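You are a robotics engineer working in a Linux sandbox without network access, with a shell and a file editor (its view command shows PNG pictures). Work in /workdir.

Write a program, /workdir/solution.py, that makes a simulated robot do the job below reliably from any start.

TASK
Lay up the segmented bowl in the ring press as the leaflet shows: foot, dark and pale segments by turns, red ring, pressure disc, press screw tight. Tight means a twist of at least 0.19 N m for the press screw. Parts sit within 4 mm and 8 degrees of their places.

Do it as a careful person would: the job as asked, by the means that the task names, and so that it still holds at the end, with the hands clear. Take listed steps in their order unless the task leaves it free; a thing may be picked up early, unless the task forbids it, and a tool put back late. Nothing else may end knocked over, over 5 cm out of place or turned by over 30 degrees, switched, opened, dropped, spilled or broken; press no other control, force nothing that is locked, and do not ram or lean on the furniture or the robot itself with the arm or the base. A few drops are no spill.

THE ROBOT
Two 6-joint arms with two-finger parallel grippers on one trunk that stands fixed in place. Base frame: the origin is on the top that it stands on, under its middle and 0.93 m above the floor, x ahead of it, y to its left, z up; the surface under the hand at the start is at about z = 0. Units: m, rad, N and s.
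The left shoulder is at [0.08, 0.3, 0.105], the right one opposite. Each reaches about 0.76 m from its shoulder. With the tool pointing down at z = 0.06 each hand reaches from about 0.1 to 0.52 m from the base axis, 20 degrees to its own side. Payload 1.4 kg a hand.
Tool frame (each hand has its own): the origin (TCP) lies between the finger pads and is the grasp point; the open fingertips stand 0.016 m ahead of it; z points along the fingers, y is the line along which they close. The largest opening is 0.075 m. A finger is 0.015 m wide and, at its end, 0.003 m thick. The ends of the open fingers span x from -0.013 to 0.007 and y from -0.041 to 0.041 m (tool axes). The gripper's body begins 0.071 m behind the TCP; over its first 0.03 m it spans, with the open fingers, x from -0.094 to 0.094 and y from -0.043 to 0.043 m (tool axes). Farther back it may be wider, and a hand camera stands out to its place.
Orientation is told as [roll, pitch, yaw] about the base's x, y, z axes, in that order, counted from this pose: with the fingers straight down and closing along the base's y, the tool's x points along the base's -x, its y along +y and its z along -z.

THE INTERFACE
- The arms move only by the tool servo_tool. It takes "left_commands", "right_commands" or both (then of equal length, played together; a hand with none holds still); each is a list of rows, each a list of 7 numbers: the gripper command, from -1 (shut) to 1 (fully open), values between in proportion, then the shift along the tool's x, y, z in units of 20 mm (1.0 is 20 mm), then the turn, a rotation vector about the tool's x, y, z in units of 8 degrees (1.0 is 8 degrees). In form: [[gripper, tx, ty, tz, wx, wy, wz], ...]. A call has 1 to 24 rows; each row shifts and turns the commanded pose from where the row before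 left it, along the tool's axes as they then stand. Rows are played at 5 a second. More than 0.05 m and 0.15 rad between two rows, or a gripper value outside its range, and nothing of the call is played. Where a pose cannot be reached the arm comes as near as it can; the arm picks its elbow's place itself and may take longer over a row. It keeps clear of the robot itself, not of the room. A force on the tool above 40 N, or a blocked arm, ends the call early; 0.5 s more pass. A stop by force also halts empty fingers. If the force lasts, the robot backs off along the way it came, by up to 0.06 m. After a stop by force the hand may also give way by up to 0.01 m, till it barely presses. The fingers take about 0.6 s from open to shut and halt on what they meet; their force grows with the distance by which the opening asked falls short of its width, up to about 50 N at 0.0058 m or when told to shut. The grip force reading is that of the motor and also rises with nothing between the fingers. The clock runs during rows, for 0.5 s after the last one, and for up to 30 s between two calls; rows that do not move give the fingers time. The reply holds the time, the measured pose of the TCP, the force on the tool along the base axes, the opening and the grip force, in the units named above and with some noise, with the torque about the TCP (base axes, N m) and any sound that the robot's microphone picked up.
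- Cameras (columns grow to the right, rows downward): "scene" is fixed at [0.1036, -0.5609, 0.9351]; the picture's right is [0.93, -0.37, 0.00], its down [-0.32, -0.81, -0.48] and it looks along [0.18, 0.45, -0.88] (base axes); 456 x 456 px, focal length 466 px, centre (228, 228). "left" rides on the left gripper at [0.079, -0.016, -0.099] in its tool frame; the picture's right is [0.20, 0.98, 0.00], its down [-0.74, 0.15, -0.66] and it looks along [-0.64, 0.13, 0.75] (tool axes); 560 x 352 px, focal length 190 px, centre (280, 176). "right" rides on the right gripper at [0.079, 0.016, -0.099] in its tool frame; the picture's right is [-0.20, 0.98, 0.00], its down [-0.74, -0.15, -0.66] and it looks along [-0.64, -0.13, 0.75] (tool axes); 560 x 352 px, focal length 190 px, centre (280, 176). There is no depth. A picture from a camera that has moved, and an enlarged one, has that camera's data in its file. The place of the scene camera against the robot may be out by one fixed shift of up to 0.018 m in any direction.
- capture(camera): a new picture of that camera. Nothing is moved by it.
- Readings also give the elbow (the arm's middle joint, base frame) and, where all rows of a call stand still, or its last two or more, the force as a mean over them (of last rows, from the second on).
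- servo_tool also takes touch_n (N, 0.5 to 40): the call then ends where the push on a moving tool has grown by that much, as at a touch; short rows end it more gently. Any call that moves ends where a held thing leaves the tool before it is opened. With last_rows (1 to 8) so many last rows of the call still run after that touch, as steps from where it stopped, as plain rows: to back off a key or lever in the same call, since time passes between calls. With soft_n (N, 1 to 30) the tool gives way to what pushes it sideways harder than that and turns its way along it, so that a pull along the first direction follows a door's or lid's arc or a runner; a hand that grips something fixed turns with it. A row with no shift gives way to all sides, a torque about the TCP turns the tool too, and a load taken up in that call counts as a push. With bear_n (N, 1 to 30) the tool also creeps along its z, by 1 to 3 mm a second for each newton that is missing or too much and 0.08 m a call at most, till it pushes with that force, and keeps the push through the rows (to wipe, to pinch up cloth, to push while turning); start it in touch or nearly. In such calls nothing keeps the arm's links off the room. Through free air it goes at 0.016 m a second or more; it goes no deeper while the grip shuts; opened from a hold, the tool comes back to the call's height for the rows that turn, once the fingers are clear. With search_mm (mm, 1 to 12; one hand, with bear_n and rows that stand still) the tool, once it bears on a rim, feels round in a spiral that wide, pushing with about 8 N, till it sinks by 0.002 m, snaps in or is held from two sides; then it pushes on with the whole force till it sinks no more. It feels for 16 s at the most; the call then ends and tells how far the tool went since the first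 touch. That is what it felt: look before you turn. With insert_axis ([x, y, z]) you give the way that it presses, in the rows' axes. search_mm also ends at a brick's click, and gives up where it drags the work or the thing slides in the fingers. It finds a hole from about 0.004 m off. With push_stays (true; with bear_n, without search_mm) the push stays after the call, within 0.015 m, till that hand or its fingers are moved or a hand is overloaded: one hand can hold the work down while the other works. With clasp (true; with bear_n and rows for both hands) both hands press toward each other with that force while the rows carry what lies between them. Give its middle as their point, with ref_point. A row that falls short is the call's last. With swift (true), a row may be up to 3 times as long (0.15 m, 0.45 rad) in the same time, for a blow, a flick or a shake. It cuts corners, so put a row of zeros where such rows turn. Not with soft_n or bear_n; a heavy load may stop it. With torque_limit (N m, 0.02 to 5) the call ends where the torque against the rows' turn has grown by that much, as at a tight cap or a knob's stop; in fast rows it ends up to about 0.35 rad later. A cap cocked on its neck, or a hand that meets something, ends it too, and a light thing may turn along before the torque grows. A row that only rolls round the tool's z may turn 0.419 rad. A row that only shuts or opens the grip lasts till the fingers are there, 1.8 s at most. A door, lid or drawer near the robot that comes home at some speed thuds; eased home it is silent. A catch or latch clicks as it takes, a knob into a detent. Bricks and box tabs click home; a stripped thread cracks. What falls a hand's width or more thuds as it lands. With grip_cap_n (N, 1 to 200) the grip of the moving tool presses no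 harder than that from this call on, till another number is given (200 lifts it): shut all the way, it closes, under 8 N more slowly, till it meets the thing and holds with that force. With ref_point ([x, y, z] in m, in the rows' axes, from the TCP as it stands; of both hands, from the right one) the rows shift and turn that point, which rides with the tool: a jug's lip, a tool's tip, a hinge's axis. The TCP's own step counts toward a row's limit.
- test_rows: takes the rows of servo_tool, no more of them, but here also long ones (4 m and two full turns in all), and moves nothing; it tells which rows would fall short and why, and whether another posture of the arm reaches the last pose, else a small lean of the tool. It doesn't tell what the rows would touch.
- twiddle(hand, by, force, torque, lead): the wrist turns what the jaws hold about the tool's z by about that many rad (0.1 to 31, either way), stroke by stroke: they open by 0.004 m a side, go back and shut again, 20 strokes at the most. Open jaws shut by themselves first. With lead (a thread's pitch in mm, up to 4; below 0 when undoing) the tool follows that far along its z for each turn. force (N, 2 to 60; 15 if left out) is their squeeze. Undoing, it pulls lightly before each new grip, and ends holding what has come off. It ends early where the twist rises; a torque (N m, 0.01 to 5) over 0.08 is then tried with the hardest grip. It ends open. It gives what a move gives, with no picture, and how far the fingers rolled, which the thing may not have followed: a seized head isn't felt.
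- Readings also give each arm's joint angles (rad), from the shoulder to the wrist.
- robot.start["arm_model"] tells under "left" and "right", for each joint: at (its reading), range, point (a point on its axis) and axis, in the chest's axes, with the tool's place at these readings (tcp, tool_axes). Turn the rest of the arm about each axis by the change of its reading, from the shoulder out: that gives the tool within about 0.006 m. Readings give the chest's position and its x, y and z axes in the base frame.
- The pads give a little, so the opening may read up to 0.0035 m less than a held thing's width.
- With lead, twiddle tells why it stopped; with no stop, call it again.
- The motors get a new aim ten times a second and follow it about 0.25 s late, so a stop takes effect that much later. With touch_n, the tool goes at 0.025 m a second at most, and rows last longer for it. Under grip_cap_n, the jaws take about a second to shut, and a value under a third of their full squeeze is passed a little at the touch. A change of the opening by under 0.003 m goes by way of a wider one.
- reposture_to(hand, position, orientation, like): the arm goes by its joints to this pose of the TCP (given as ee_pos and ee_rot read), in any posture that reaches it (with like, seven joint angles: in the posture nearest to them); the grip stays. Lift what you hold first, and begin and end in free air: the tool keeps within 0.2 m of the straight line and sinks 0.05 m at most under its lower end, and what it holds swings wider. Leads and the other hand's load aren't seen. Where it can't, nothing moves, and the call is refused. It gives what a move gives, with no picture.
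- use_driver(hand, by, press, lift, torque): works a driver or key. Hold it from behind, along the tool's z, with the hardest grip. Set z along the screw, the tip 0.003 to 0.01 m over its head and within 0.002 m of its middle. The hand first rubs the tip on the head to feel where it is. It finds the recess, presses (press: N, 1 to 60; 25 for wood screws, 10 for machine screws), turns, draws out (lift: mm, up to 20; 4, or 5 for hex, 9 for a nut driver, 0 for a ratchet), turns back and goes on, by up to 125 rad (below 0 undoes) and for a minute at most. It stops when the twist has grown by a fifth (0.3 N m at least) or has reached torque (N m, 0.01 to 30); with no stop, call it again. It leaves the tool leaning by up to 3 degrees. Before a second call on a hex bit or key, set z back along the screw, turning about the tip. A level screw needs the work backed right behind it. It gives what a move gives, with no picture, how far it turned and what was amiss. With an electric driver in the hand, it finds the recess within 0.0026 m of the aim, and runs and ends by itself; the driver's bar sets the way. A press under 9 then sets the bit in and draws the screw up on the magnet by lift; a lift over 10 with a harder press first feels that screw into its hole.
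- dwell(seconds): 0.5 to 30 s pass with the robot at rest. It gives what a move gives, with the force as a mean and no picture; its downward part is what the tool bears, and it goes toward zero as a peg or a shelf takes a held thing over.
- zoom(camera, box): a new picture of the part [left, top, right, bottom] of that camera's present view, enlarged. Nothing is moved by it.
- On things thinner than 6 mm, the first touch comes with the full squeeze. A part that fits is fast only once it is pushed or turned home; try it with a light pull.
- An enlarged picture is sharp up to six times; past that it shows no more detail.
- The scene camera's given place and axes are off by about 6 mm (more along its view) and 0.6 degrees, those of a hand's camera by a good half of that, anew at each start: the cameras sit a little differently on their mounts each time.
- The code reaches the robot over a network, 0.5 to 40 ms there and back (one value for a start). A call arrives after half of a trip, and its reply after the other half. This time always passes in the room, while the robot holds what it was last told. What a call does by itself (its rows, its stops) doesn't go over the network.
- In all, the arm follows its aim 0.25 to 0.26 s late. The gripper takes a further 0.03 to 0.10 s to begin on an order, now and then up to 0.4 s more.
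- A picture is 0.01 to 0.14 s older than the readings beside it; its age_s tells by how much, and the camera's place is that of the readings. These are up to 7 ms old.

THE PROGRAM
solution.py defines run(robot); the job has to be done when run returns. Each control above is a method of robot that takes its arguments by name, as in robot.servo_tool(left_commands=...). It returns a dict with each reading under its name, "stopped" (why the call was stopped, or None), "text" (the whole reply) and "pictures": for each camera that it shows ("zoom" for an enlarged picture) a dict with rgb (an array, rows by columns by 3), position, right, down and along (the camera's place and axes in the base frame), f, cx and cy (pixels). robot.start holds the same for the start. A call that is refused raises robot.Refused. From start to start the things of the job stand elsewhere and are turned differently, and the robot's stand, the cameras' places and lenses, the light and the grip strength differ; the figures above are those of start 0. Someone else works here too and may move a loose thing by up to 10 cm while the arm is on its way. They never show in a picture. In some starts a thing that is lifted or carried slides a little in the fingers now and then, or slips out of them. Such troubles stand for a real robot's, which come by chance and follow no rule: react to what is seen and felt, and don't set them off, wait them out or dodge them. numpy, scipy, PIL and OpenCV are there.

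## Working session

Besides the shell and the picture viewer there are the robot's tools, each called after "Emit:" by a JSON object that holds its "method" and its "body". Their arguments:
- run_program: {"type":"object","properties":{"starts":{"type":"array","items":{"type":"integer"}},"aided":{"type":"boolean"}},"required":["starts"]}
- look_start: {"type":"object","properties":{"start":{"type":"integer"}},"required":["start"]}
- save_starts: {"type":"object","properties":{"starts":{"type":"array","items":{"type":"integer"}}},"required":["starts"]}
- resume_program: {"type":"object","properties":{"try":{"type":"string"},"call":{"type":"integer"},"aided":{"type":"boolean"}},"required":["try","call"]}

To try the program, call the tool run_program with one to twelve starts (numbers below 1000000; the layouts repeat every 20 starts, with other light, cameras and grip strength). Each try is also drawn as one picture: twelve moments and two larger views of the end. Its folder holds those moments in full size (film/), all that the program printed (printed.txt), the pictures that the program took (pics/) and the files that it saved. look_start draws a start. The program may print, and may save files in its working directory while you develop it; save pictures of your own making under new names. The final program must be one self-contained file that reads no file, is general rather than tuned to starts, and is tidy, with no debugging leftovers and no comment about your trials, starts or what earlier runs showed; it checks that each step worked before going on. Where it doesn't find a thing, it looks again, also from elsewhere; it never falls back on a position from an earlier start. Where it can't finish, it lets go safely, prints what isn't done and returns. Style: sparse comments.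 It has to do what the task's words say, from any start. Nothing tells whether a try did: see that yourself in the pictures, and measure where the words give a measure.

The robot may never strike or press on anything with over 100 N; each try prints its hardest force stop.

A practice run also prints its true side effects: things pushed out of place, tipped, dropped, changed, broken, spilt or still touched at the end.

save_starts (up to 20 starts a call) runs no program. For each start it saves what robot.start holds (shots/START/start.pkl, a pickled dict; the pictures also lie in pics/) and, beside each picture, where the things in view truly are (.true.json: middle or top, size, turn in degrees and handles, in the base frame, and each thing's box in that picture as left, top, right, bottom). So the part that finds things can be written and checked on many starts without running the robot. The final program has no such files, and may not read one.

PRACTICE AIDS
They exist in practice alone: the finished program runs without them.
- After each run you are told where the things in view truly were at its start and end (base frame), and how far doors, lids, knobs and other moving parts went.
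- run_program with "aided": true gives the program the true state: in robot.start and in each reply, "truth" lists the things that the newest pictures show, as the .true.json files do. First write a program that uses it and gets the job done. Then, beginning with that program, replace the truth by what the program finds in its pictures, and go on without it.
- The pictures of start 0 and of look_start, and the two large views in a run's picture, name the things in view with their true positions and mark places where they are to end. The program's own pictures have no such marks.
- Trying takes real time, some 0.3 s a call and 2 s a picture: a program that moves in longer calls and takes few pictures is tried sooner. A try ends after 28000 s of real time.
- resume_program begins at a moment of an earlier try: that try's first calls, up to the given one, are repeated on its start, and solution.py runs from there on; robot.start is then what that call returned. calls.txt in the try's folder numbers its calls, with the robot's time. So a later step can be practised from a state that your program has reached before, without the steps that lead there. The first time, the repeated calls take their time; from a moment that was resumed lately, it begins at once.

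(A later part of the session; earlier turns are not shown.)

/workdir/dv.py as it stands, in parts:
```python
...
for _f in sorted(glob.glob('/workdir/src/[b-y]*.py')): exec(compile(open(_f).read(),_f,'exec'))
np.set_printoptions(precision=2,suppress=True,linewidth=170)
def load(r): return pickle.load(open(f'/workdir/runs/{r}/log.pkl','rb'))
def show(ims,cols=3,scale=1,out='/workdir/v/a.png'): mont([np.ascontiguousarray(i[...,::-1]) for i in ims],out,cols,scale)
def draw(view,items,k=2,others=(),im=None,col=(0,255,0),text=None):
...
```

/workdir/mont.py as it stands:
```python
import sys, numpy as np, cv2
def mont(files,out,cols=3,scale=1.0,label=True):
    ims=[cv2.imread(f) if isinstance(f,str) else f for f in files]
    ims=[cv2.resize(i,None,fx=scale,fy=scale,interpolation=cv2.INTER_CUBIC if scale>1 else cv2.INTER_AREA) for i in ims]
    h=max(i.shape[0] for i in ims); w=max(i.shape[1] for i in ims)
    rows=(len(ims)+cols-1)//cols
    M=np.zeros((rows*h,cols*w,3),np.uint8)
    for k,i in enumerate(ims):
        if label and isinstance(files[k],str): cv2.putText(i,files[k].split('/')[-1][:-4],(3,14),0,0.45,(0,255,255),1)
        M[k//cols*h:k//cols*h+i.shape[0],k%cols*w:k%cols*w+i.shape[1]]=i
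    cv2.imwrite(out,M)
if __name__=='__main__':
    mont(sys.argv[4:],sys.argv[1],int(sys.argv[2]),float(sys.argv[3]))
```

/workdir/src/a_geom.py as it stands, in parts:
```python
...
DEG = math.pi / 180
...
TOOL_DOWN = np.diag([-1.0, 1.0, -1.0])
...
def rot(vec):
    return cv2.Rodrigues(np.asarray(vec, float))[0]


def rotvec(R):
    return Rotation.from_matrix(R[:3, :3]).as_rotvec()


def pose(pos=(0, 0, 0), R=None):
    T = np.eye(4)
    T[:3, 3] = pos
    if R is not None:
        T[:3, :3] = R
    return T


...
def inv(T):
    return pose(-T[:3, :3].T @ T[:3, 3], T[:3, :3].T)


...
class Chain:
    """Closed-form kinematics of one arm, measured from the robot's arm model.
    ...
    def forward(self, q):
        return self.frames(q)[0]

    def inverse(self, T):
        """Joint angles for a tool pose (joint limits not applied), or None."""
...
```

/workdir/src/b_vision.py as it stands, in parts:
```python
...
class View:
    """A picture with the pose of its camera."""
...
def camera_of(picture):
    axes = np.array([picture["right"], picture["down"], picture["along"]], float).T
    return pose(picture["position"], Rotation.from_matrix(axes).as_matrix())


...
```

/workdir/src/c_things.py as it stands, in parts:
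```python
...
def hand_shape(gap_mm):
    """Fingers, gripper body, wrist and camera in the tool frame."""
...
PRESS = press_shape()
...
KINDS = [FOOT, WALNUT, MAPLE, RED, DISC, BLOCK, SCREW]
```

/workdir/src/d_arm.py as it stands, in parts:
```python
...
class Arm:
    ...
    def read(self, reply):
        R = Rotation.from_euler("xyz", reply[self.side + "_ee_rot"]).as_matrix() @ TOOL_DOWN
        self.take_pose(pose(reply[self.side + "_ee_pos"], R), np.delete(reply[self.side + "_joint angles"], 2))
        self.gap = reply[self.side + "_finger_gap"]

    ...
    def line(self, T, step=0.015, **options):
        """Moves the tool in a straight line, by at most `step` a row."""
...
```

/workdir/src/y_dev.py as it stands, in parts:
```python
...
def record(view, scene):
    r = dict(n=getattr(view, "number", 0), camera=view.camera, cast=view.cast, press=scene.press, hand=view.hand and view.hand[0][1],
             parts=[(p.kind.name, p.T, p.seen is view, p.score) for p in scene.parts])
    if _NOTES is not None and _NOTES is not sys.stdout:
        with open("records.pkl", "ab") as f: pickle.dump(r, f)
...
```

View /workdir/runs/008_start0/film.png

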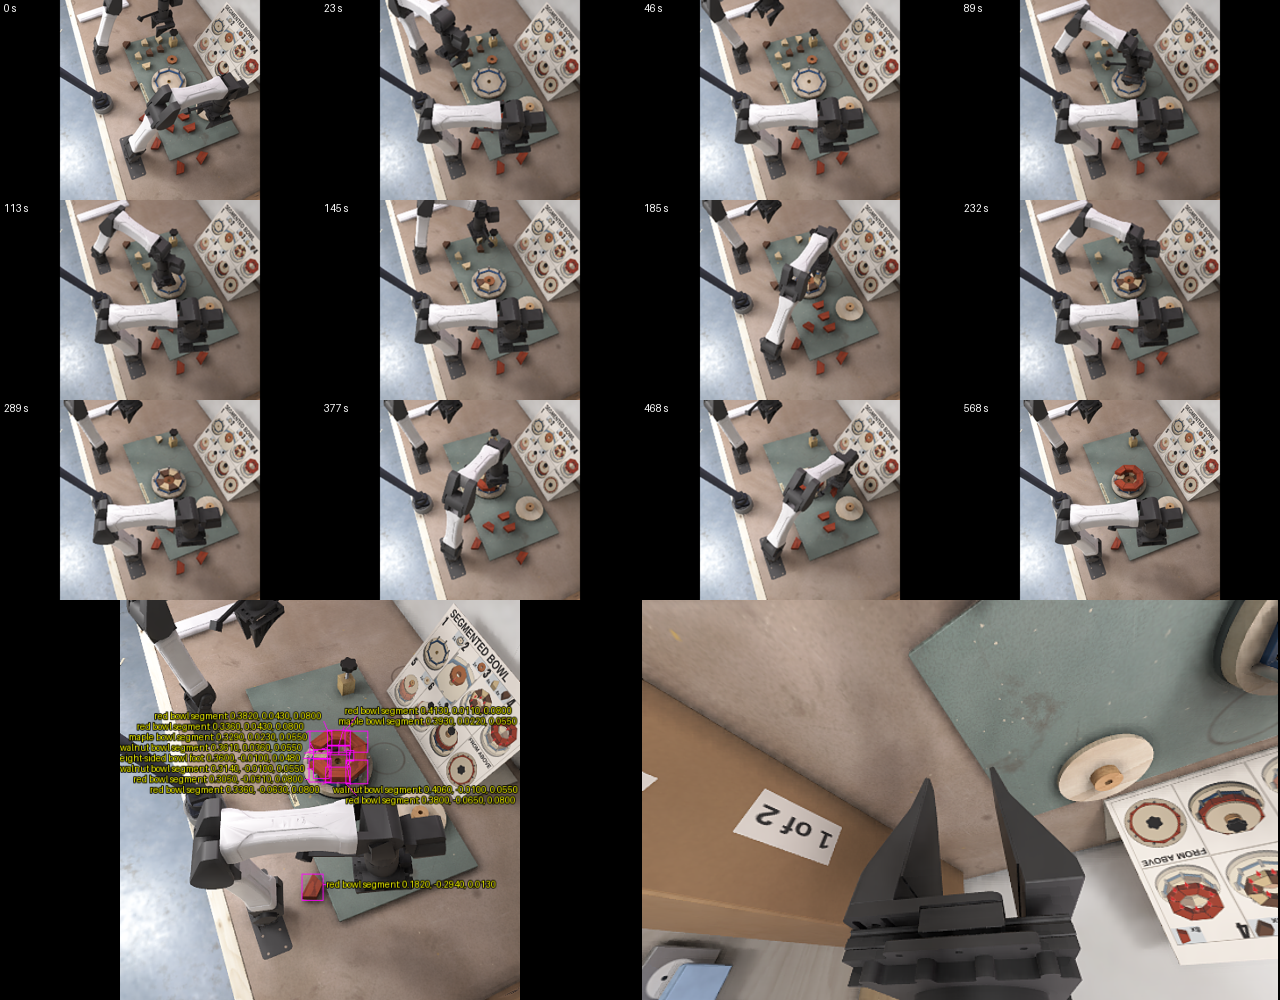

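```bash
cd /workdir; cat > rv.py <<'EOF'
"""rv.py run n1 n2 ... : draw the recorded model on pictures"""
from dv import *
import sys,os
from PIL import Image
def stream(path):
    out=[]
    with open(path,'rb') as f:
        while True:
            try: out.append(pickle.load(f))
            except Exception: return out
def rundir(r):
    g=sorted(glob.glob('/workdir/runs/*%s'%r)); return g[-1]
def picture(run,n):
    f=glob.glob('%s/pics/%03d_*.png'%(run,n+1))[0]; j=json.load(open(f[:-3]+'json'))
    return dict(rgb=np.array(Image.open(f).convert('RGB')),**{k:j[k] for k in j if k!='rgb'})
KN={k.name:k for k in KINDS}
def getview(run,n,R=None):
    R=R or stream(run+'/records.pkl'); rs=[r for r in R if r['n']==n]
    p=picture(run,n)
    if not rs: return View(p,camera_of(p),np.zeros(2,np.float32)),None
    r=rs[-1]; v=View(p,r['camera'],r['cast']); v.number=n
    v.hand=[(hand_shape(r.get('gap',33)),r['hand'])]
    return v,r
def overlay(run,n,R=None,k=2):
    v,r=getview(run,n,R); im=draw(v,[],k,text=str(n))
    if r is None: return im
    items=[(KN[a].shape,T) for a,T,_,_ in r['parts']]+([(PRESS,r['press'])] if r['press'] is not None else [])
    for it,seen in zip(items,[p[2] for p in r['parts']]+[None]):
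        draw(v,[it],k,[o for o in items if o is not it],im,(0,255,0) if seen else (0,255,255) if seen is None else (255,255,0))
    return im
if __name__=='__main__':
    run=rundir(sys.argv[1]); R=stream(run+'/records.pkl'); ns=[int(a) for a in sys.argv[2:]]
    show([overlay(run,n,R) for n in ns],2 if len(ns)<=4 else 3,0.7 if len(ns)<=4 else 0.47)
EOF
sed -i 's/r = dict(n=getattr(view, "number", 0),/r = dict(gap=round(abs(view.hand[0][0].hulls[0][0][1]) * 2000), n=getattr(view, "number", 0),/' src/y_dev.py
cat runs/008_start0/pics/100_*.json | head -c 600; echo; awk '/MOVE 141/,/CHECKPOINT 4/' runs/008_start0/notes.txt | cut -c1-130 | grep -v "press off"; awk '/MOVE 286/,/MOVE 305/' runs/008_start0/notes.txt | cut -c1-130;  awk '/MOVE 399/,/TROUBLE/' runs/008_start0/notes.txt | cut -c1-130 | tail -8
```

```text
{"position": [0.2814, 0.0819, 0.2071], "right": [0.9671, 0.2522, -0.033], "down": [0.1844, -0.6062, 0.7736], "along": [0.175, -0.7543, -0.6328], "f": 303.8, "cx": 185.6, "cy": 281.6, "age_s": 0.13}
MOVE 141 walnut segment at 270 degrees left [398.8 239.1 19.9 0.8 0.4 -89.7] 9 1.76 False
route 0.11 0.002 (0.0175 0.03)
gone 133 screw [573.2 314.3 38.6 -82.4 78.3 116.6]
near 135 0.688 0.966 [0.8 -0.3 1.0 -0.8 0.2 0.7]
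near 137 0.716 0.948 [0.3 -0.6 -0.0 -0.2 -1.8 -0.1]
grasp off [-0.1 1.1 1.3 0.0 -0.1 0.1]
hold 142 0.746 0.989 [1.4 -0.2 2.3 0.2 0.0 0.4] gap 0.0321
in hand [1.4 -0.2 2.3 0.2 0.0 0.4]
route 0.11 0.002 (0.0202 0.015)
hold 144 0.769 0.966 [0.1 0.0 0.1 0.3 -0.5 -0.0] gap 0.0321
press 144 (0.587 0.8 696)
hold 146 0.748 1 [0.1 -0.0 0.1 0.2 -0.2 -0.2] gap 0.0321
press 146 (0.593 0.813 675)
steer (0 0.0055 0.03) [-1.2 -1.6 -1.5 0.2 -0.5 -0.0]
hold 148 0.755 1 [0.1 0.1 0.1 0.2 0.1 -0.2] gap 0.0321
press 148 (0.592 0.803 671)
steer (0 0.0055 0.03) [0.2 -0.9 2.2 0.4 0.0 -0.3]
hold 150 0.707 0.897 [-0.3 -0.2 -0.2 -0.4 -0.2 0.0] gap 0.0321
press 150 (0.597 0.826 656)
steer (0 0.0055 0.0095) [-0.2 0.0 2.9 -0.0 -0.1 0.1]
hold 153 0.744 0.939 [0.2 0.0 0.1 0.0 -0.1 0.1] gap 0.0321
press 153 (0.601 0.839 634)
steer (0 0.0055 0.0095) [0.7 -0.7 -0.8 -0.2 -0.3 0.2]
hold 155 0.767 0.968 [-0.0 -0.0 -0.0 0.1 0.0 0.2] gap 0.0321
press 155 (0.609 0.86 620)
steer (0 0.0004 0.0095) [1.0 3.2 -0.1 0.2 0.1 0.1]
hold 158 0.752 0.97 [0.7 0.2 0.0 0.6 2.0 -0.3] gap 0.0321
press 158 (0.596 0.843 655)
steer (0 0.0004 0.0095) [0.8 0.6 0.8 1.1 2.6 -0.3]
hold 160 0.719 0.896 [-0.1 -0.2 -0.1 -0.0 -0.1 -0.1] gap 0.0321
press 160 (0.591 0.816 680)
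seat [-0.5 -1.1 2.9 0.2 0.0 -0.3] (-2.9 2.6 -1)
press 163 (0.591 0.811 773)
   laid foot 0.872 81 [0.8 -0.9 -1.0 -0.0 0.2 -0.4]
   laid walnut segment at 180 degrees 0.719 65 [2.5 -1.8 -2.1 -0.7 -1.9 -0.3]
   laid maple segment at 225 degrees 0.834 89 [1.5 -2.0 -2.2 -0.5 -1.0 -0.0]
   laid walnut segment at 270 degrees 0.648 84 [2.6 -0.4 0.4 0.1 -0.9 0.0]
CHECKPOINT 4 call 162 t 167 cpu 14.7
MOVE 286 maple segment at 135 degrees left [429.6 314.0 19.3 -0.9 -0.3 94.1] 2 0.932 False
route 0 0.0025 (0.0205 0.03)
route 0 0.012 (0.03 0.03)
found 306 screw [489.0 249.9 111.7 -0.4 0.0 30.1] 0.746 0
TROUBLE no room for the fingers
MOVE 291 maple segment at 135 degrees left [423.0 312.8 21.1 0.1 -0.1 94.5] 9 1.53 False
route 0.11 0.00287 (0.0209 0.0234)
found 308 screw [103.0 -186.7 47.4 -71.7 55.2 75.0] 0.426 0
near 310 0.735 0.879 [-1.0 -1.1 0.2 -0.3 -0.3 -0.6]
near 312 0.702 0.81 [0.4 0.6 -1.2 0.2 0.0 -0.1]
grasp off [-3.5 6.5 -12.0 -2.5 -1.1 0.8]
TROUBLE the grip is not as wide as the part
MOVE 305 maple segment at 135 degrees left [422.6 310.5 31.8 0.0 -0.5 93.3] 9 4.37 False
steer (0 0.008 0.03) [-0.9 -3.5 -3.1 -0.1 -0.8 0.0]
hold 455 0.816 0.989 [-1.0 0.2 -1.1 -0.5 2.2 0.7] gap 0.0308
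press 455 (0.543 0.865 126)
press off [0.5 -0.4 -0.2 -0.0 -0.0 -0.1]
steer (0 0.008 0.03) [-2.3 -2.7 -2.3 -0.8 2.0 0.9]
hold 457 0.819 1 [0.0 0.0 0.0 0.0 -0.1 0.0] gap 0.0308
press 457 (0.545 0.909 88)
TROUBLE the held part or the press cannot be made out
```

```bash
cd /workdir; cat > cmdv.py <<'EOF'
from rv import *
run=rundir(sys.argv[1]); a,b=int(sys.argv[2]),int(sys.argv[3])
st=pickle.load(open('shots/0/start.pkl','rb'))
C={h:Chain(st['arm_model'][h],np.array(st['chest position'])) for h in ('left','right')}
def rd(r,h): return pose(r[h+'_ee_pos'],Rotation.from_euler('xyz',r[h+'_ee_rot']).as_matrix()@TOOL_DOWN)
prev={}
for n,name,k,r in stream(run+'/replies.pkl'):
    if name!='servo_tool': continue
    h='left' if 'left_commands' in k else 'right'; T=rd(r,h)
    if h in prev and a<=n<=b:
        D=np.eye(4)
        for w in k[h+'_commands']: D=D@pose(np.array(w[1:4])*.02,rot(np.array(w[4:])*8*DEG))
        q0,q1,qw=C[h].inverse(prev[h]),C[h].inverse(T),C[h].inverse(prev[h]@D)
        print(n,h[0],'rows',len(k[h+'_commands']),'g%.0f'%((k[h+'_commands'][-1][0]+1)*37.5),'cmd',((prev[h]@D)[:3,3]-prev[h][:3,3])*1e3,'got',(T[:3,3]-prev[h][:3,3])*1e3,'dq',(qw-q0)/DEG,'short',(q1-qw)/DEG,'F',np.array(r[h+'_ft_force']).round(),r['stopped'] or '')
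    prev[h]=T
EOF
sed -i 's/precision=2,suppress=True,linewidth=170/precision=1,suppress=True,linewidth=230/' dv.py; python cmdv.py 008_start0 143 162; python cmdv.py 008_start0 307 318; python rv.py 008_start0 158 163 312 457
```

```text
144 l rows 3 g0 cmd [  0.8  -0.9 -12.4] got [ -0.6  -1.3 -18. ] dq [ 0.4 -2.   6.5 -5.1  1.2  0.7] short [-0.1  0.4  0.5 -0.3 -0.7 -0.4] F [ 3. -4.  1.] 
146 l rows 1 g0 cmd [-0.9 -0.5 -0.4] got [-1.4 -0.6  3.4] dq [ 0.3  0.2 -0.3  0.3  0.4  0.3] short [ 0.1 -0.2 -0.5  0.4  0.  -0.1] F [ 0. -1. -0.] 
148 l rows 5 g0 cmd [  0.1  -0.4 -20.2] got [  0.   -1.3 -19.8] dq [ 0.1 -0.9  6.2 -5.2  0.1  0.2] short [ 0.1  0.2 -0.4  0.2 -0.   0.3] F [-0.  0.  1.] 
150 l rows 1 g0 cmd [-0.4  0.4  0. ] got [-0.6  0.7 -4.2] dq [-0.1 -0.7  1.2 -0.9 -0.3 -0.3] short [0.1 0.5 0.  0.1 0.3 0.2] F [ 0. -1. -0.] 
151 l rows 1 g0 cmd [ 0.8 -0.9  1.4] got [ 0.8 -0.3  2.5] dq [ 0.   0.3 -0.8  0.4  0.1  0. ] short [-0.  -0.3  0.3 -0.2  0.  -0. ] F [-3.  3. -1.] 
153 l rows 2 g0 cmd [2.1 7.  0.8] got [ 0.3  3.2 -0.4] dq [-0.7 -1.6  2.5 -1.3 -0.1 -0.8] short [ 0.5 -0.1  0.5 -0.8  0.2  0.3] F [ 4. -3.  1.] 
155 l rows 1 g0 cmd [-0.4  3.3 -1.7] got [ 1.1  2.8 -0.4] dq [-0.2 -0.6  1.4 -0.6 -0.  -0.2] short [-0.1 -0.1 -0.1 -0.2 -0.   0.1] F [ 0. -0. -0.] 
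156 l rows 1 g0 cmd [-0.5 -0.4 -2.4] got [-0.2  0.5  0.2] dq [ 0.1  0.8 -0.8  0.7  0.1 -0. ] short [-0.1 -0.8  0.7 -0.5 -0.2 -0.4] F [-1.  1. -1.] 
158 l rows 4 g0 cmd [  1.3   0.2 -10.6] got [ 1.3  0.6 -8.3] dq [-0.7  3.  -2.9  2.1 -1.7 -0.3] short [ 0.1  0.2 -0.8  0.9  0.3  0.2] F [-3.  3. -1.] 
160 l rows 1 g40 cmd [0. 0. 0.] got [ 0.5  0.3 -0.3] dq [0. 0. 0. 0. 0. 0.] short [-0.   0.   0.  -0.1  0.1 -0.1] F [-1.  0. -0.] 
161 l rows 6 g40 cmd [ 0.2  0.5 32.2] got [-1.1  1.3 31.6] dq [  0.    1.7 -10.3   8.6   0.2   0.1] short [-0.   0.1 -0.   0.3 -0.2 -0.2] F [-1.  2. -0.] 
308 l rows 3 g46 cmd [  0.9  -0.2 -24.8] got [  2.5  -1.6 -21.8] dq [ 0.2  0.9  4.4 -5.4  0.4 -0.1] short [ 0.  -0.2 -0.4  0.1 -0.4 -0. ] F [ 2. -0.  2.] 
310 l rows 3 g46 cmd [  0.9  -1.1 -17.7] got [ 4.1 -1.4 -2.7] dq [ 0.3  0.8  3.  -4.   0.3 -0.3] short [-0.3 -1.5 -1.3  1.2 -0.7 -0.2] F [-3.  2.  8.] 
312 l rows 5 g46 cmd [ -4.4   1.2 -11. ] got [ 1.1  1.1 -1.4] dq [ 0.1  1.1  0.9 -0.3  0.6 -0.2] short [-0.2 -1.2 -0.5 -0.4 -0.6 -0.4] F [-4.  2. 12.] 
313 l rows 4 g46 cmd [-5.7  0.2 -9.6] got [ 0.   0.1 -1. ] dq [0.2 1.2 0.4 0.4 0.7 0.5] short [-0.3 -1.2 -0.3 -0.6 -0.8 -0.5] F [-6.  3. 14.] 
314 l rows 1 g0 cmd [0. 0. 0.] got [-6.2 -0.3 -3.2] dq [0. 0. 0. 0. 0. 0.] short [ 0.5  0.5 -0.   1.3  1.   0.5] F [-2. -1. 12.] 
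315 l rows 1 g46 cmd [0. 0. 0.] got [-6.6 -1.  -7.4] dq [0. 0. 0. 0. 0. 0.] short [-0.2  0.2  1.4 -0.1 -0.6 -0.6] F [-5.  1. 10.] 
316 l rows 6 g46 cmd [-4.1 -0.8 30. ] got [-6.4 -0.7  7.2] dq [-0.1 -1.6 -4.7  7.  -0.4 -0.6] short [ 0.6  2.7  1.6 -2.   1.3  1. ] F [-2. -0.  0.] 
317 l rows 2 g46 cmd [11.9  0.9 41.2] got [11.5  1.5 33.5] dq [-0.1 -2.2 -6.5  4.7 -0.   0.9] short [ 0.1  1.8 -0.7  0.8  0.4 -0.2] F [-1. -0. -1.] Traceback (most recent call last):
  File "/workdir/rv.py", line 33, in <module>
    show([overlay(run,n,R) for n in ns],2 if len(ns)<=4 else 3,0.7 if len(ns)<=4 else 0.47)
          ~~~~~~~^^^^^^^^^
  File "/workdir/rv.py", line 25, in overlay
    v,r=getview(run,n,R); im=draw(v,[],k,text=str(n))
        ~~~~~~~^^^^^^^^^
  File "/workdir/rv.py", line 19, in getview
    p=picture(run,n)
  File "/workdir/rv.py", line 14, in picture
    f=glob.glob('%s/pics/%03d_*.png'%(run,n+1))[0]; j=json.load(open(f[:-3]+'json'))
      ~~~~~~~~~~~~~~~~~~~~~~~~~~~~~~~~~~~~~~~~~^^^
IndexError: list index out of range
```

View /workdir/v/a.png

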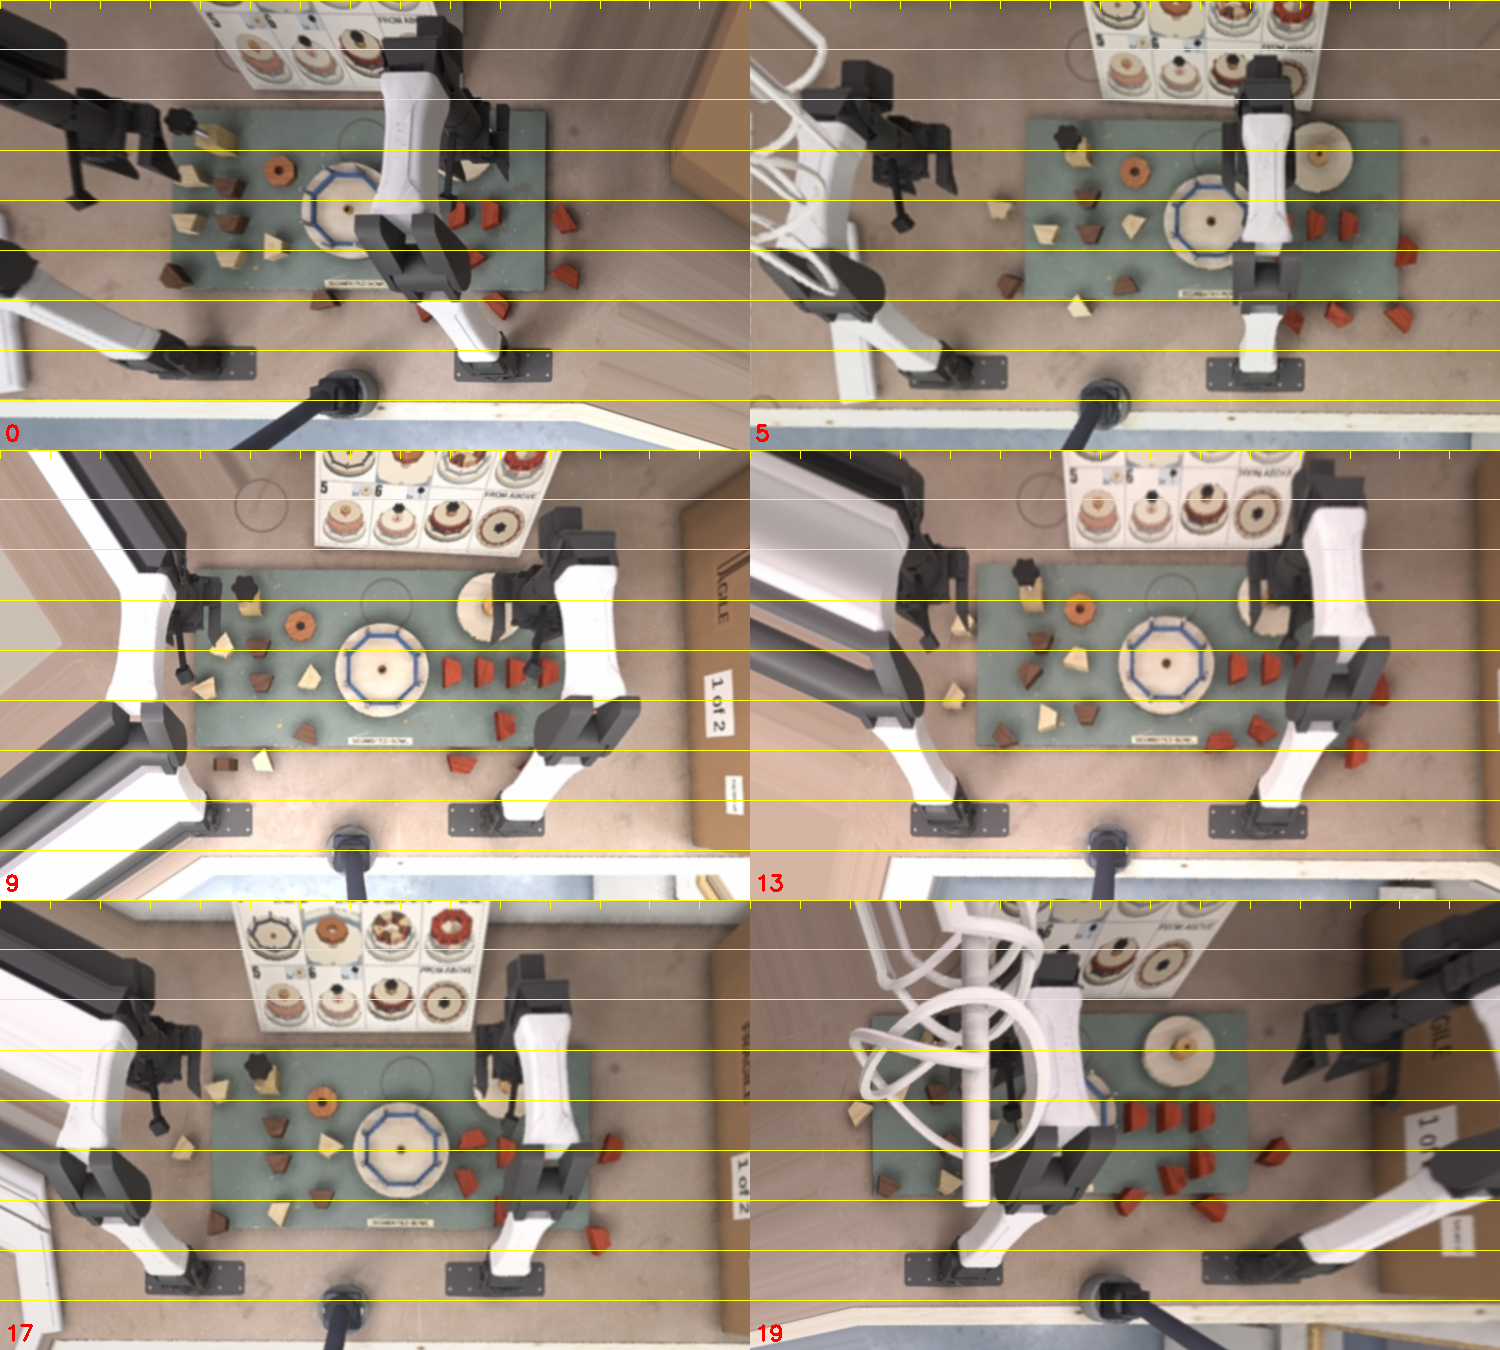

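```bash
cd /workdir; sed -i 's/(run,n+1))/(run,n))/' rv.py; cat > lag.py <<'EOF'
from rv import *
st=pickle.load(open('shots/0/start.pkl','rb'))
C={h:Chain(st['arm_model'][h],np.array(st['chest position'])) for h in ('left','right')}
def rd(r,h): return pose(r[h+'_ee_pos'],Rotation.from_euler('xyz',r[h+'_ee_rot']).as_matrix()@TOOL_DOWN)
def calls(run,h):
    out=[];cmd=None
    for n,name,k,r in stream(run+'/replies.pkl'):
        if name!='servo_tool' or h+'_commands' not in k: continue
        T=rd(r,h)
        if cmd is None or r['stopped'] or 'bear_n' in k: cmd=T; out.append(None); continue
        qs=[C[h].inverse(cmd)]
        for w in k[h+'_commands']: cmd=cmd@pose(np.array(w[1:4])*.02,rot(np.array(w[4:])*8*DEG)); qs.append(C[h].inverse(cmd))
        if any(q is None for q in qs): cmd=T; out.append(None); continue
        out.append(dict(n=n,qs=np.array(qs)/DEG,q=C[h].inverse(T)/DEG,F=r[h+'_ft_force'],dp=(T[:3,3]-cmd[:3,3])*1e3))
    return out
if __name__=='__main__':
  run=rundir(sys.argv[1]); im=np.full((6*150,1500,3),255,np.uint8)
  L=[c for c in calls(run,sys.argv[2]) if c][:180]
  for j in range(6):
    cv2.line(im,(0,75+150*j),(1500,75+150*j),(0,0,0))
    for i,c in enumerate(L):
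        if not i: continue
        mv=c['q'][j]-L[i-1]['q'][j]; last=c['qs'][-1,j]-c['qs'][-2,j]
        col=(160,160,160) if abs(mv)<0.1 else (0,0,255) if last>0 else (255,0,0)
        cv2.circle(im,(5+i*8,int(75+150*j-np.clip((c['qs'][-1,j]-c['q'][j])*40,-72,72))),2 if abs(last)<1 else 4,col,-1)
  cv2.imwrite('v/b.png',im)
EOF
python lag.py 008_start0 left; python rv.py 008_start0 158 163 312 457
```

```text
Traceback (most recent call last):
  File "/workdir/rv.py", line 33, in <module>
    show([overlay(run,n,R) for n in ns],2 if len(ns)<=4 else 3,0.7 if len(ns)<=4 else 0.47)
          ~~~~~~~^^^^^^^^^
  File "/workdir/rv.py", line 25, in overlay
    v,r=getview(run,n,R); im=draw(v,[],k,text=str(n))
        ~~~~~~~^^^^^^^^^
  File "/workdir/rv.py", line 19, in getview
    p=picture(run,n)
  File "/workdir/rv.py", line 14, in picture
    f=glob.glob('%s/pics/%03d_*.png'%(run,n))[0]; j=json.load(open(f[:-3]+'json'))
      ~~~~~~~~~~~~~~~~~~~~~~~~~~~~~~~~~~~~~~~^^^
IndexError: list index out of range
```

View /workdir/v/a.png

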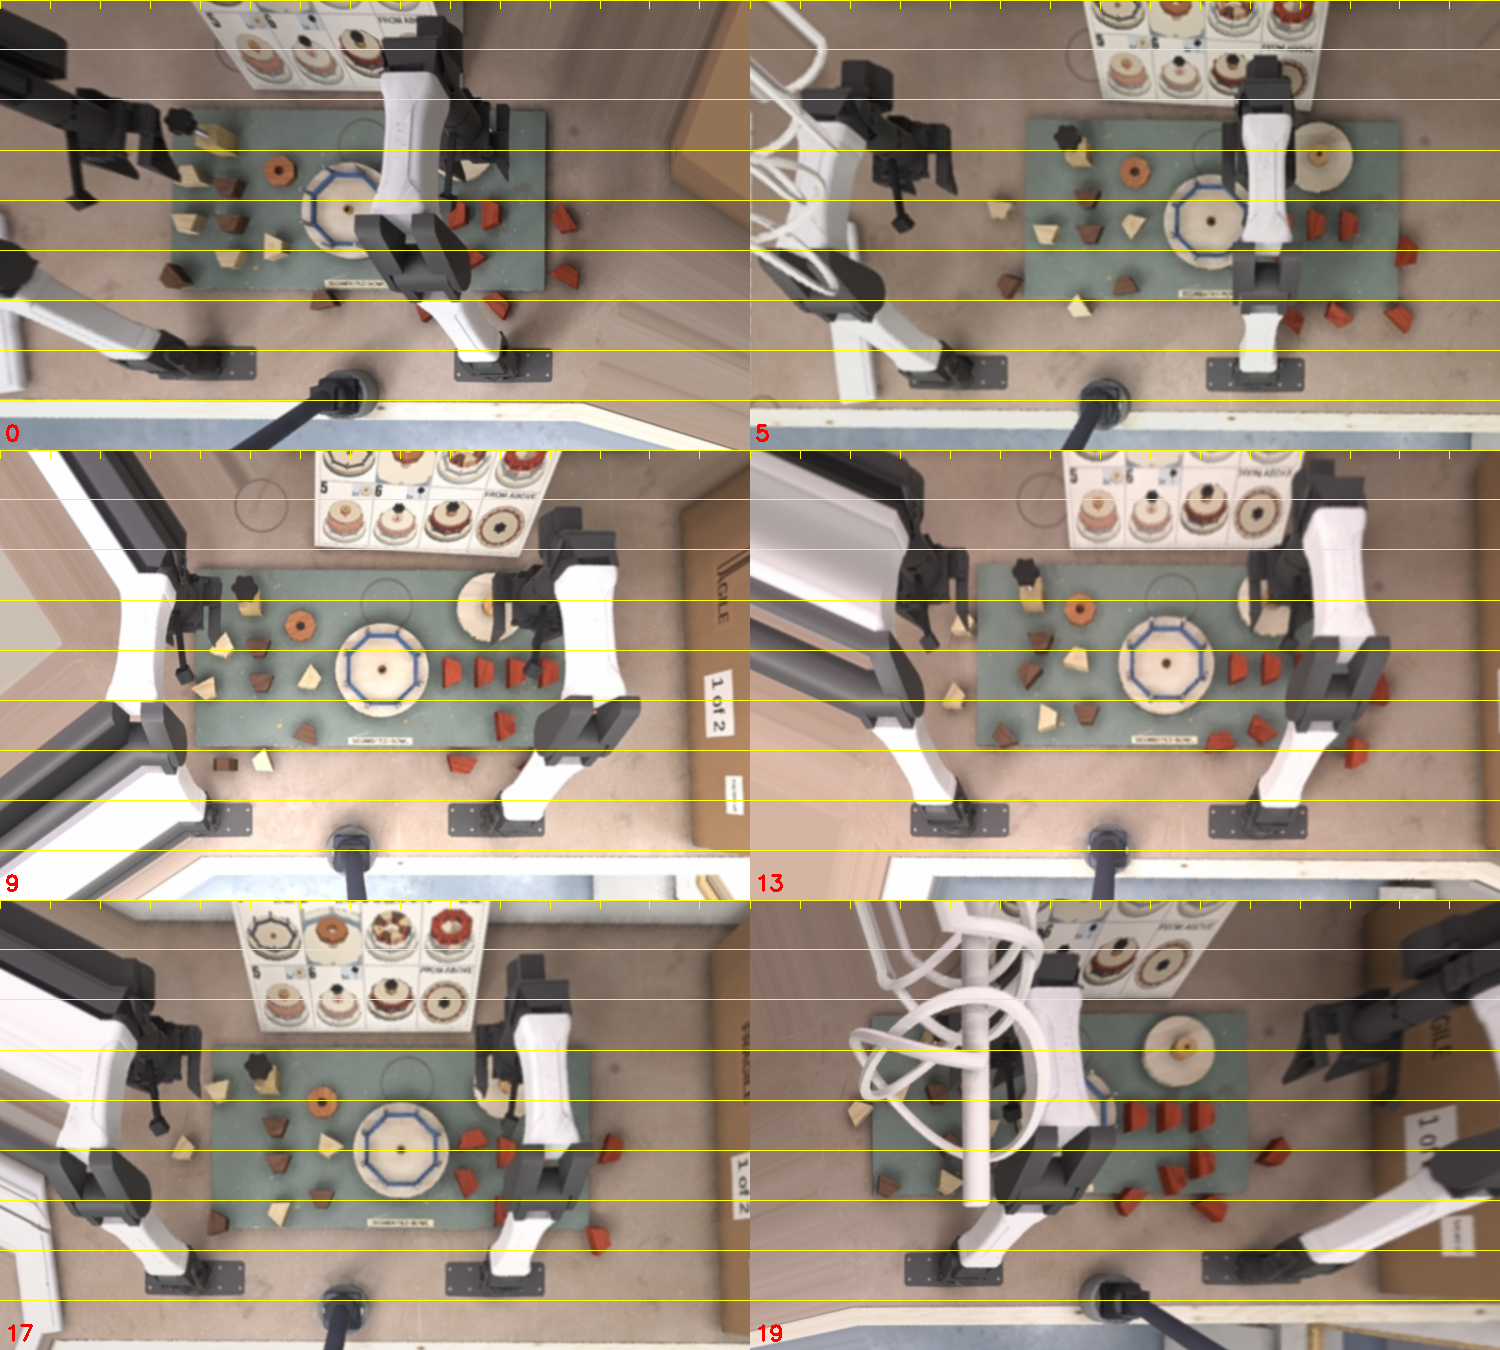

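View /workdir/v/b.png

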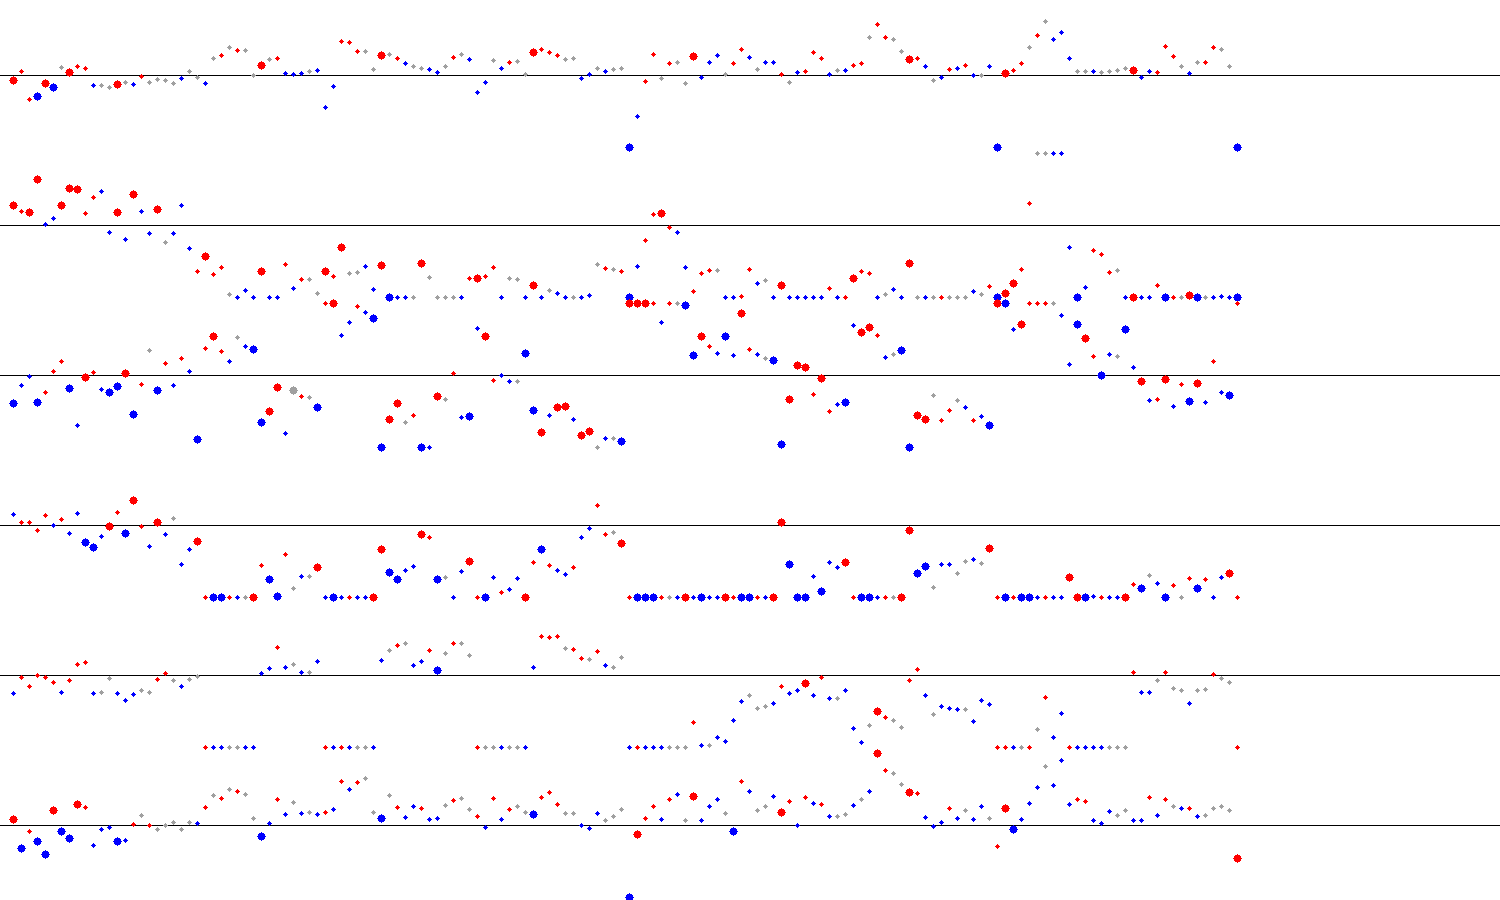

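```bash
cd /workdir; ls runs/008_start0/pics | grep png | sed -n '60,66p'; ls runs/008_start0/pics | wc -l; cat > solution.py <<'EOF'
import sys,pickle; sys.path.insert(0,'/workdir/src')
from a_geom import *
def run(robot):
    H=('left','right'); st=robot.start
    C={h:Chain(st['arm_model'][h],np.array(st['chest position'])) for h in H}
    def rd(r,h): return C[h].inverse(pose(r[h+'_ee_pos'],Rotation.from_euler('xyz',r[h+'_ee_rot']).as_matrix()@TOOL_DOWN))
    aim={h:rd(st,h) for h in H}; log=[]
    def play(tag,offs,base=None):
        k={}
        for h in H:
            qs=[aim[h]]+[(q0[h] if base is None else base[h])+np.asarray(o)*DEG if np.ndim(o) else o for o in offs]
            P=[C[h].forward(q) for q in qs]; D=[inv(a)@b for a,b in zip(P,P[1:])]
            k[h+'_commands']=[[1.0,*map(float,d[:3,3]/.02),*map(float,rotvec(d)/(8*DEG))] for d in D]; aim[h]=qs[-1]
        r=robot.servo_tool(**k); log.append((tag,np.array(offs[-1]),{h:(rd(r,h)-q0[h])/DEG for h in H}))
    def wait(tag):
        r=robot.dwell(seconds=1.0); log.append((tag,log[-1][1],{h:(rd(r,h)-q0[h])/DEG for h in H}))
    q0={h:aim[h]+np.array([0,-6,-8,-10,0,0])*DEG for h in H}
    d=np.array([0,6,8,10,0,0.])
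    play('go',[d*(1-s) for s in np.linspace(0,1,6)[1:]])
    v=np.array([1,1,-1,1,1,1.]); Z=np.zeros(6)
    for i in range(4): play('zero',[Z])
    wait('wait')
    cur=0
    for rep in range(2):
        for to in (3,0,-3,0):
            play('ramp',[v*x for x in np.linspace(cur,to,7)[1:]]); cur=to; wait('rampw')
    for sg in (1,-1):
        for i in range(16): cur+=0.12*sg; play('step',[v*cur])
    rng=np.random.default_rng(1); cur=v*cur
    for name,amps in (('plain',[0]),('slow',None),('dither',[1.0,-0.85,0.7,-0.55,0.4,-0.25,0.1,0]),('dither2',[1,1,-.8,-.8,.6,.6,-.45,-.45,.3,.3,-.15,-.15,0])):
        for i in range(14):
            to=rng.normal(size=6)*1.2
            play(name,[cur+(to-cur)*s for s in np.linspace(0,1,9)[1:]] if amps is None else [to+a*v*np.array([.4,.9,.9,.7,.55,.55]) for a in amps]); cur=to
    pickle.dump(log,open('log.pkl','wb'))
EOF
```

```text
147_zoom.png
150_zoom.png
153_left.png
155_zoom.png
157_zoom.png
162_zoom.png
165_zoom.png
532
```

Emit:
{"method": "run_program", "body": {"starts": [0,16]}}

```text
start 0: the program crashed; ended at 107 s after 88 calls; force stops 0; side effects: none; picture: runs/009_start0/film.png
truly, at the start (base frame, m): eight-sided bowl foot middle [0.443, 0.14, 0.018], turned 93.0 degrees; walnut bowl segment middle [0.188, 0.055, 0.013], turned 101.0 degrees; maple bowl segment middle [0.265, 0.23, 0.025], turned -90.0 degrees; walnut bowl segment middle [0.227, 0.344, 0.025], turned -139.0 degrees; maple bowl segment middle [0.29, 0.141, 0.025], turned -2.0 degrees; walnut bowl segment middle [0.335, 0.23, 0.025], turned -90.0 degrees; maple bowl segment middle [0.335, 0.315, 0.025], turned -90.0 degrees; walnut bowl segment middle [0.405, 0.236, 0.025], turned -90.0 degrees; maple bowl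 segment middle [0.43, 0.311, 0.025], turned 93.0 degrees; red bowl segment middle [0.178, -0.149, 0.013], turned 22.0 degrees; red bowl segment middle [0.269, -0.239, 0.025], turned 123.0 degrees; red bowl segment middle [0.182, -0.294, 0.013], turned 44.0 degrees; red bowl segment middle [0.241, -0.431, 0.013], turned 62.0 degrees; red bowl segment middle [0.358, -0.152, 0.025], turned 0.0 degrees; red bowl segment middle [0.358, -0.217, 0.025], turned 0.0 degrees; red bowl segment middle [0.358, -0.282, 0.025], turned 0.0 degrees
truly, at the end (base frame, m): eight-sided bowl foot middle [0.443, 0.14, 0.018], turned 93.0 degrees; walnut bowl segment middle [0.188, 0.055, 0.013], turned 101.0 degrees; maple bowl segment middle [0.265, 0.23, 0.025], turned -90.0 degrees; walnut bowl segment middle [0.227, 0.344, 0.025], turned -139.0 degrees; maple bowl segment middle [0.29, 0.141, 0.025], turned -2.0 degrees; walnut bowl segment middle [0.335, 0.23, 0.025], turned -90.0 degrees; maple bowl segment middle [0.335, 0.315, 0.025], turned -90.0 degrees; walnut bowl segment middle [0.405, 0.236, 0.025], turned -90.0 degrees; maple bowl segment middle [0.43, 0.311, 0.025], turned 93.0 degrees; red bowl segment middle [0.269, -0.239, 0.025], turned 123.0 degrees; red bowl segment middle [0.182, -0.294, 0.013], turned 44.0 degrees; red bowl segment middle [0.241, -0.431, 0.013], turned 62.0 degrees; red bowl segment middle [0.358, -0.152, 0.025], turned 0.0 degrees; red bowl segment middle [0.358, -0.217, 0.025], turned 0.0 degrees; red bowl segment middle [0.358, -0.282, 0.025], turned 0.0 degrees; red bowl segment middle [0.349, -0.421, 0.013], turned -147.0 degrees
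Traceback (most recent call last):
  File "solution.py", line 33, in run
    play(name,[cur+(to-cur)*s for s in np.linspace(0,1,9)[1:]] if amps is None else [to+a*v*np.array([.4,.9,.9,.7,.55,.55]) for a in amps]); cur=to
    ~~~~^^^^^^^^^^^^^^^^^^^^^^^^^^^^^^^^^^^^^^^^^^^^^^^^^^^^^^^^^^^^^^^^^^^^^^^^^^^^^^^^^^^^^^^^^^^^^^^^^^^^^^^^^^^^^^^^^^^^^^^^^^^^^^^^^^^
  File "solution.py", line 14, in play
    r=robot.servo_tool(**k); log.append((tag,np.array(offs[-1]),{h:(rd(r,h)-q0[h])/DEG for h in H}))
Refused: row 1 steps farther than a row can; nothing moved

start 16: the program crashed; ended at 106 s after 88 calls; force stops 0; side effects: none; picture: runs/009_start16/film.png
truly, at the start (base frame, m): eight-sided bowl foot middle [0.41, 0.147, 0.018], turned -90.0 degrees; walnut bowl segment middle [0.266, 0.13, 0.025], turned 99.0 degrees; maple bowl segment middle [0.223, 0.213, 0.025], turned 16.0 degrees; walnut bowl segment middle [0.256, 0.388, 0.017], turned -160.0 degrees; maple bowl segment middle [0.335, 0.145, 0.025], turned -90.0 degrees; walnut bowl segment middle [0.335, 0.23, 0.025], turned -90.0 degrees; maple bowl segment middle [0.36, 0.33, 0.025], turned 46.0 degrees; walnut bowl segment middle [0.405, 0.236, 0.025], turned -90.0 degrees; maple bowl segment middle [0.449, 0.379, 0.021], turned 56.0 degrees; red bowl segment middle [0.22, -0.064, 0.025], turned -47.0 degrees; red bowl segment middle [0.244, -0.242, 0.025], turned 105.0 degrees; red bowl segment middle [0.166, -0.278, 0.013], turned -178.0 degrees; red bowl segment middle [0.185, -0.347, 0.013], turned 108.0 degrees; red bowl segment middle [0.358, -0.152, 0.025], turned 0.0 degrees; red bowl segment middle [0.356, -0.202, 0.025], turned -8.0 degrees; red bowl segment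 middle [0.358, -0.282, 0.025], turned 0.0 degrees
truly, at the end (base frame, m): eight-sided bowl foot middle [0.41, 0.147, 0.018], turned -90.0 degrees; walnut bowl segment middle [0.266, 0.13, 0.025], turned 99.0 degrees; maple bowl segment middle [0.223, 0.213, 0.025], turned 16.0 degrees; walnut bowl segment middle [0.256, 0.388, 0.017], turned -160.0 degrees; maple bowl segment middle [0.335, 0.145, 0.025], turned -90.0 degrees; walnut bowl segment middle [0.335, 0.23, 0.025], turned -90.0 degrees; maple bowl segment middle [0.36, 0.33, 0.025], turned 46.0 degrees; walnut bowl segment middle [0.405, 0.236, 0.025], turned -90.0 degrees; maple bowl segment middle [0.449, 0.379, 0.021], turned 56.0 degrees; red bowl segment middle [0.22, -0.064, 0.025], turned -47.0 degrees; red bowl segment middle [0.244, -0.242, 0.025], turned 105.0 degrees; red bowl segment middle [0.166, -0.278, 0.013], turned -178.0 degrees; red bowl segment middle [0.185, -0.347, 0.013], turned 108.0 degrees; red bowl segment middle [0.358, -0.152, 0.025], turned 0.0 degrees; red bowl segment middle [0.356, -0.202, 0.025], turned -8.0 degrees; red bowl segment middle [0.358, -0.282, 0.025], turned 0.0 degrees
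Traceback (most recent call last):
  File "solution.py", line 33, in run
    play(name,[cur+(to-cur)*s for s in np.linspace(0,1,9)[1:]] if amps is None else [to+a*v*np.array([.4,.9,.9,.7,.55,.55]) for a in amps]); cur=to
    ~~~~^^^^^^^^^^^^^^^^^^^^^^^^^^^^^^^^^^^^^^^^^^^^^^^^^^^^^^^^^^^^^^^^^^^^^^^^^^^^^^^^^^^^^^^^^^^^^^^^^^^^^^^^^^^^^^^^^^^^^^^^^^^^^^^^^^^
  File "solution.py", line 14, in play
    r=robot.servo_tool(**k); log.append((tag,np.array(offs[-1]),{h:(rd(r,h)-q0[h])/DEG for h in H}))
Refused: row 1 steps farther than a row can; nothing moved
```

```bash
cd /workdir; python - <<'EOF'
s=open('solution.py').read()
s=s.replace("to=rng.normal(size=6)*1.2","to=np.clip(rng.normal(size=6)*0.6,-0.9,0.9)*[1,1,1,1,1,1]")
s=s.replace("    def wait(tag):","        pickle.dump(log,open('log.pkl','wb'))\n    def wait(tag):")
s=s.replace("r=robot.servo_tool(**k);","r=robot.servo_tool(**k,**({'swift':True} if tag.startswith('dither') else {}));")
open('solution.py','w').write(s)
s=open('rv.py').read()
s=s.replace("""    f=glob.glob('%s/pics/%03d_*.png'%(run,n))[0];""","""    if run not in _P: _P[run]=dict(zip([c+1 for c,name,_,_ in stream(run+'/replies.pkl') if name in('capture','zoom')],sorted((f for f in glob.glob(run+'/pics/*.png') if int(os.path.basename(f).split('_')[0])>0),key=lambda f:int(os.path.basename(f).split('_')[0]))))
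    f=_P[run][n];""").replace("def picture(","_P={}\ndef picture(")
open('rv.py','w').write(s)
EOF
rm -f v/a.png; python rv.py 008_start0 158 163 312 457; ls v/a.png
```

```text
v/a.png
```

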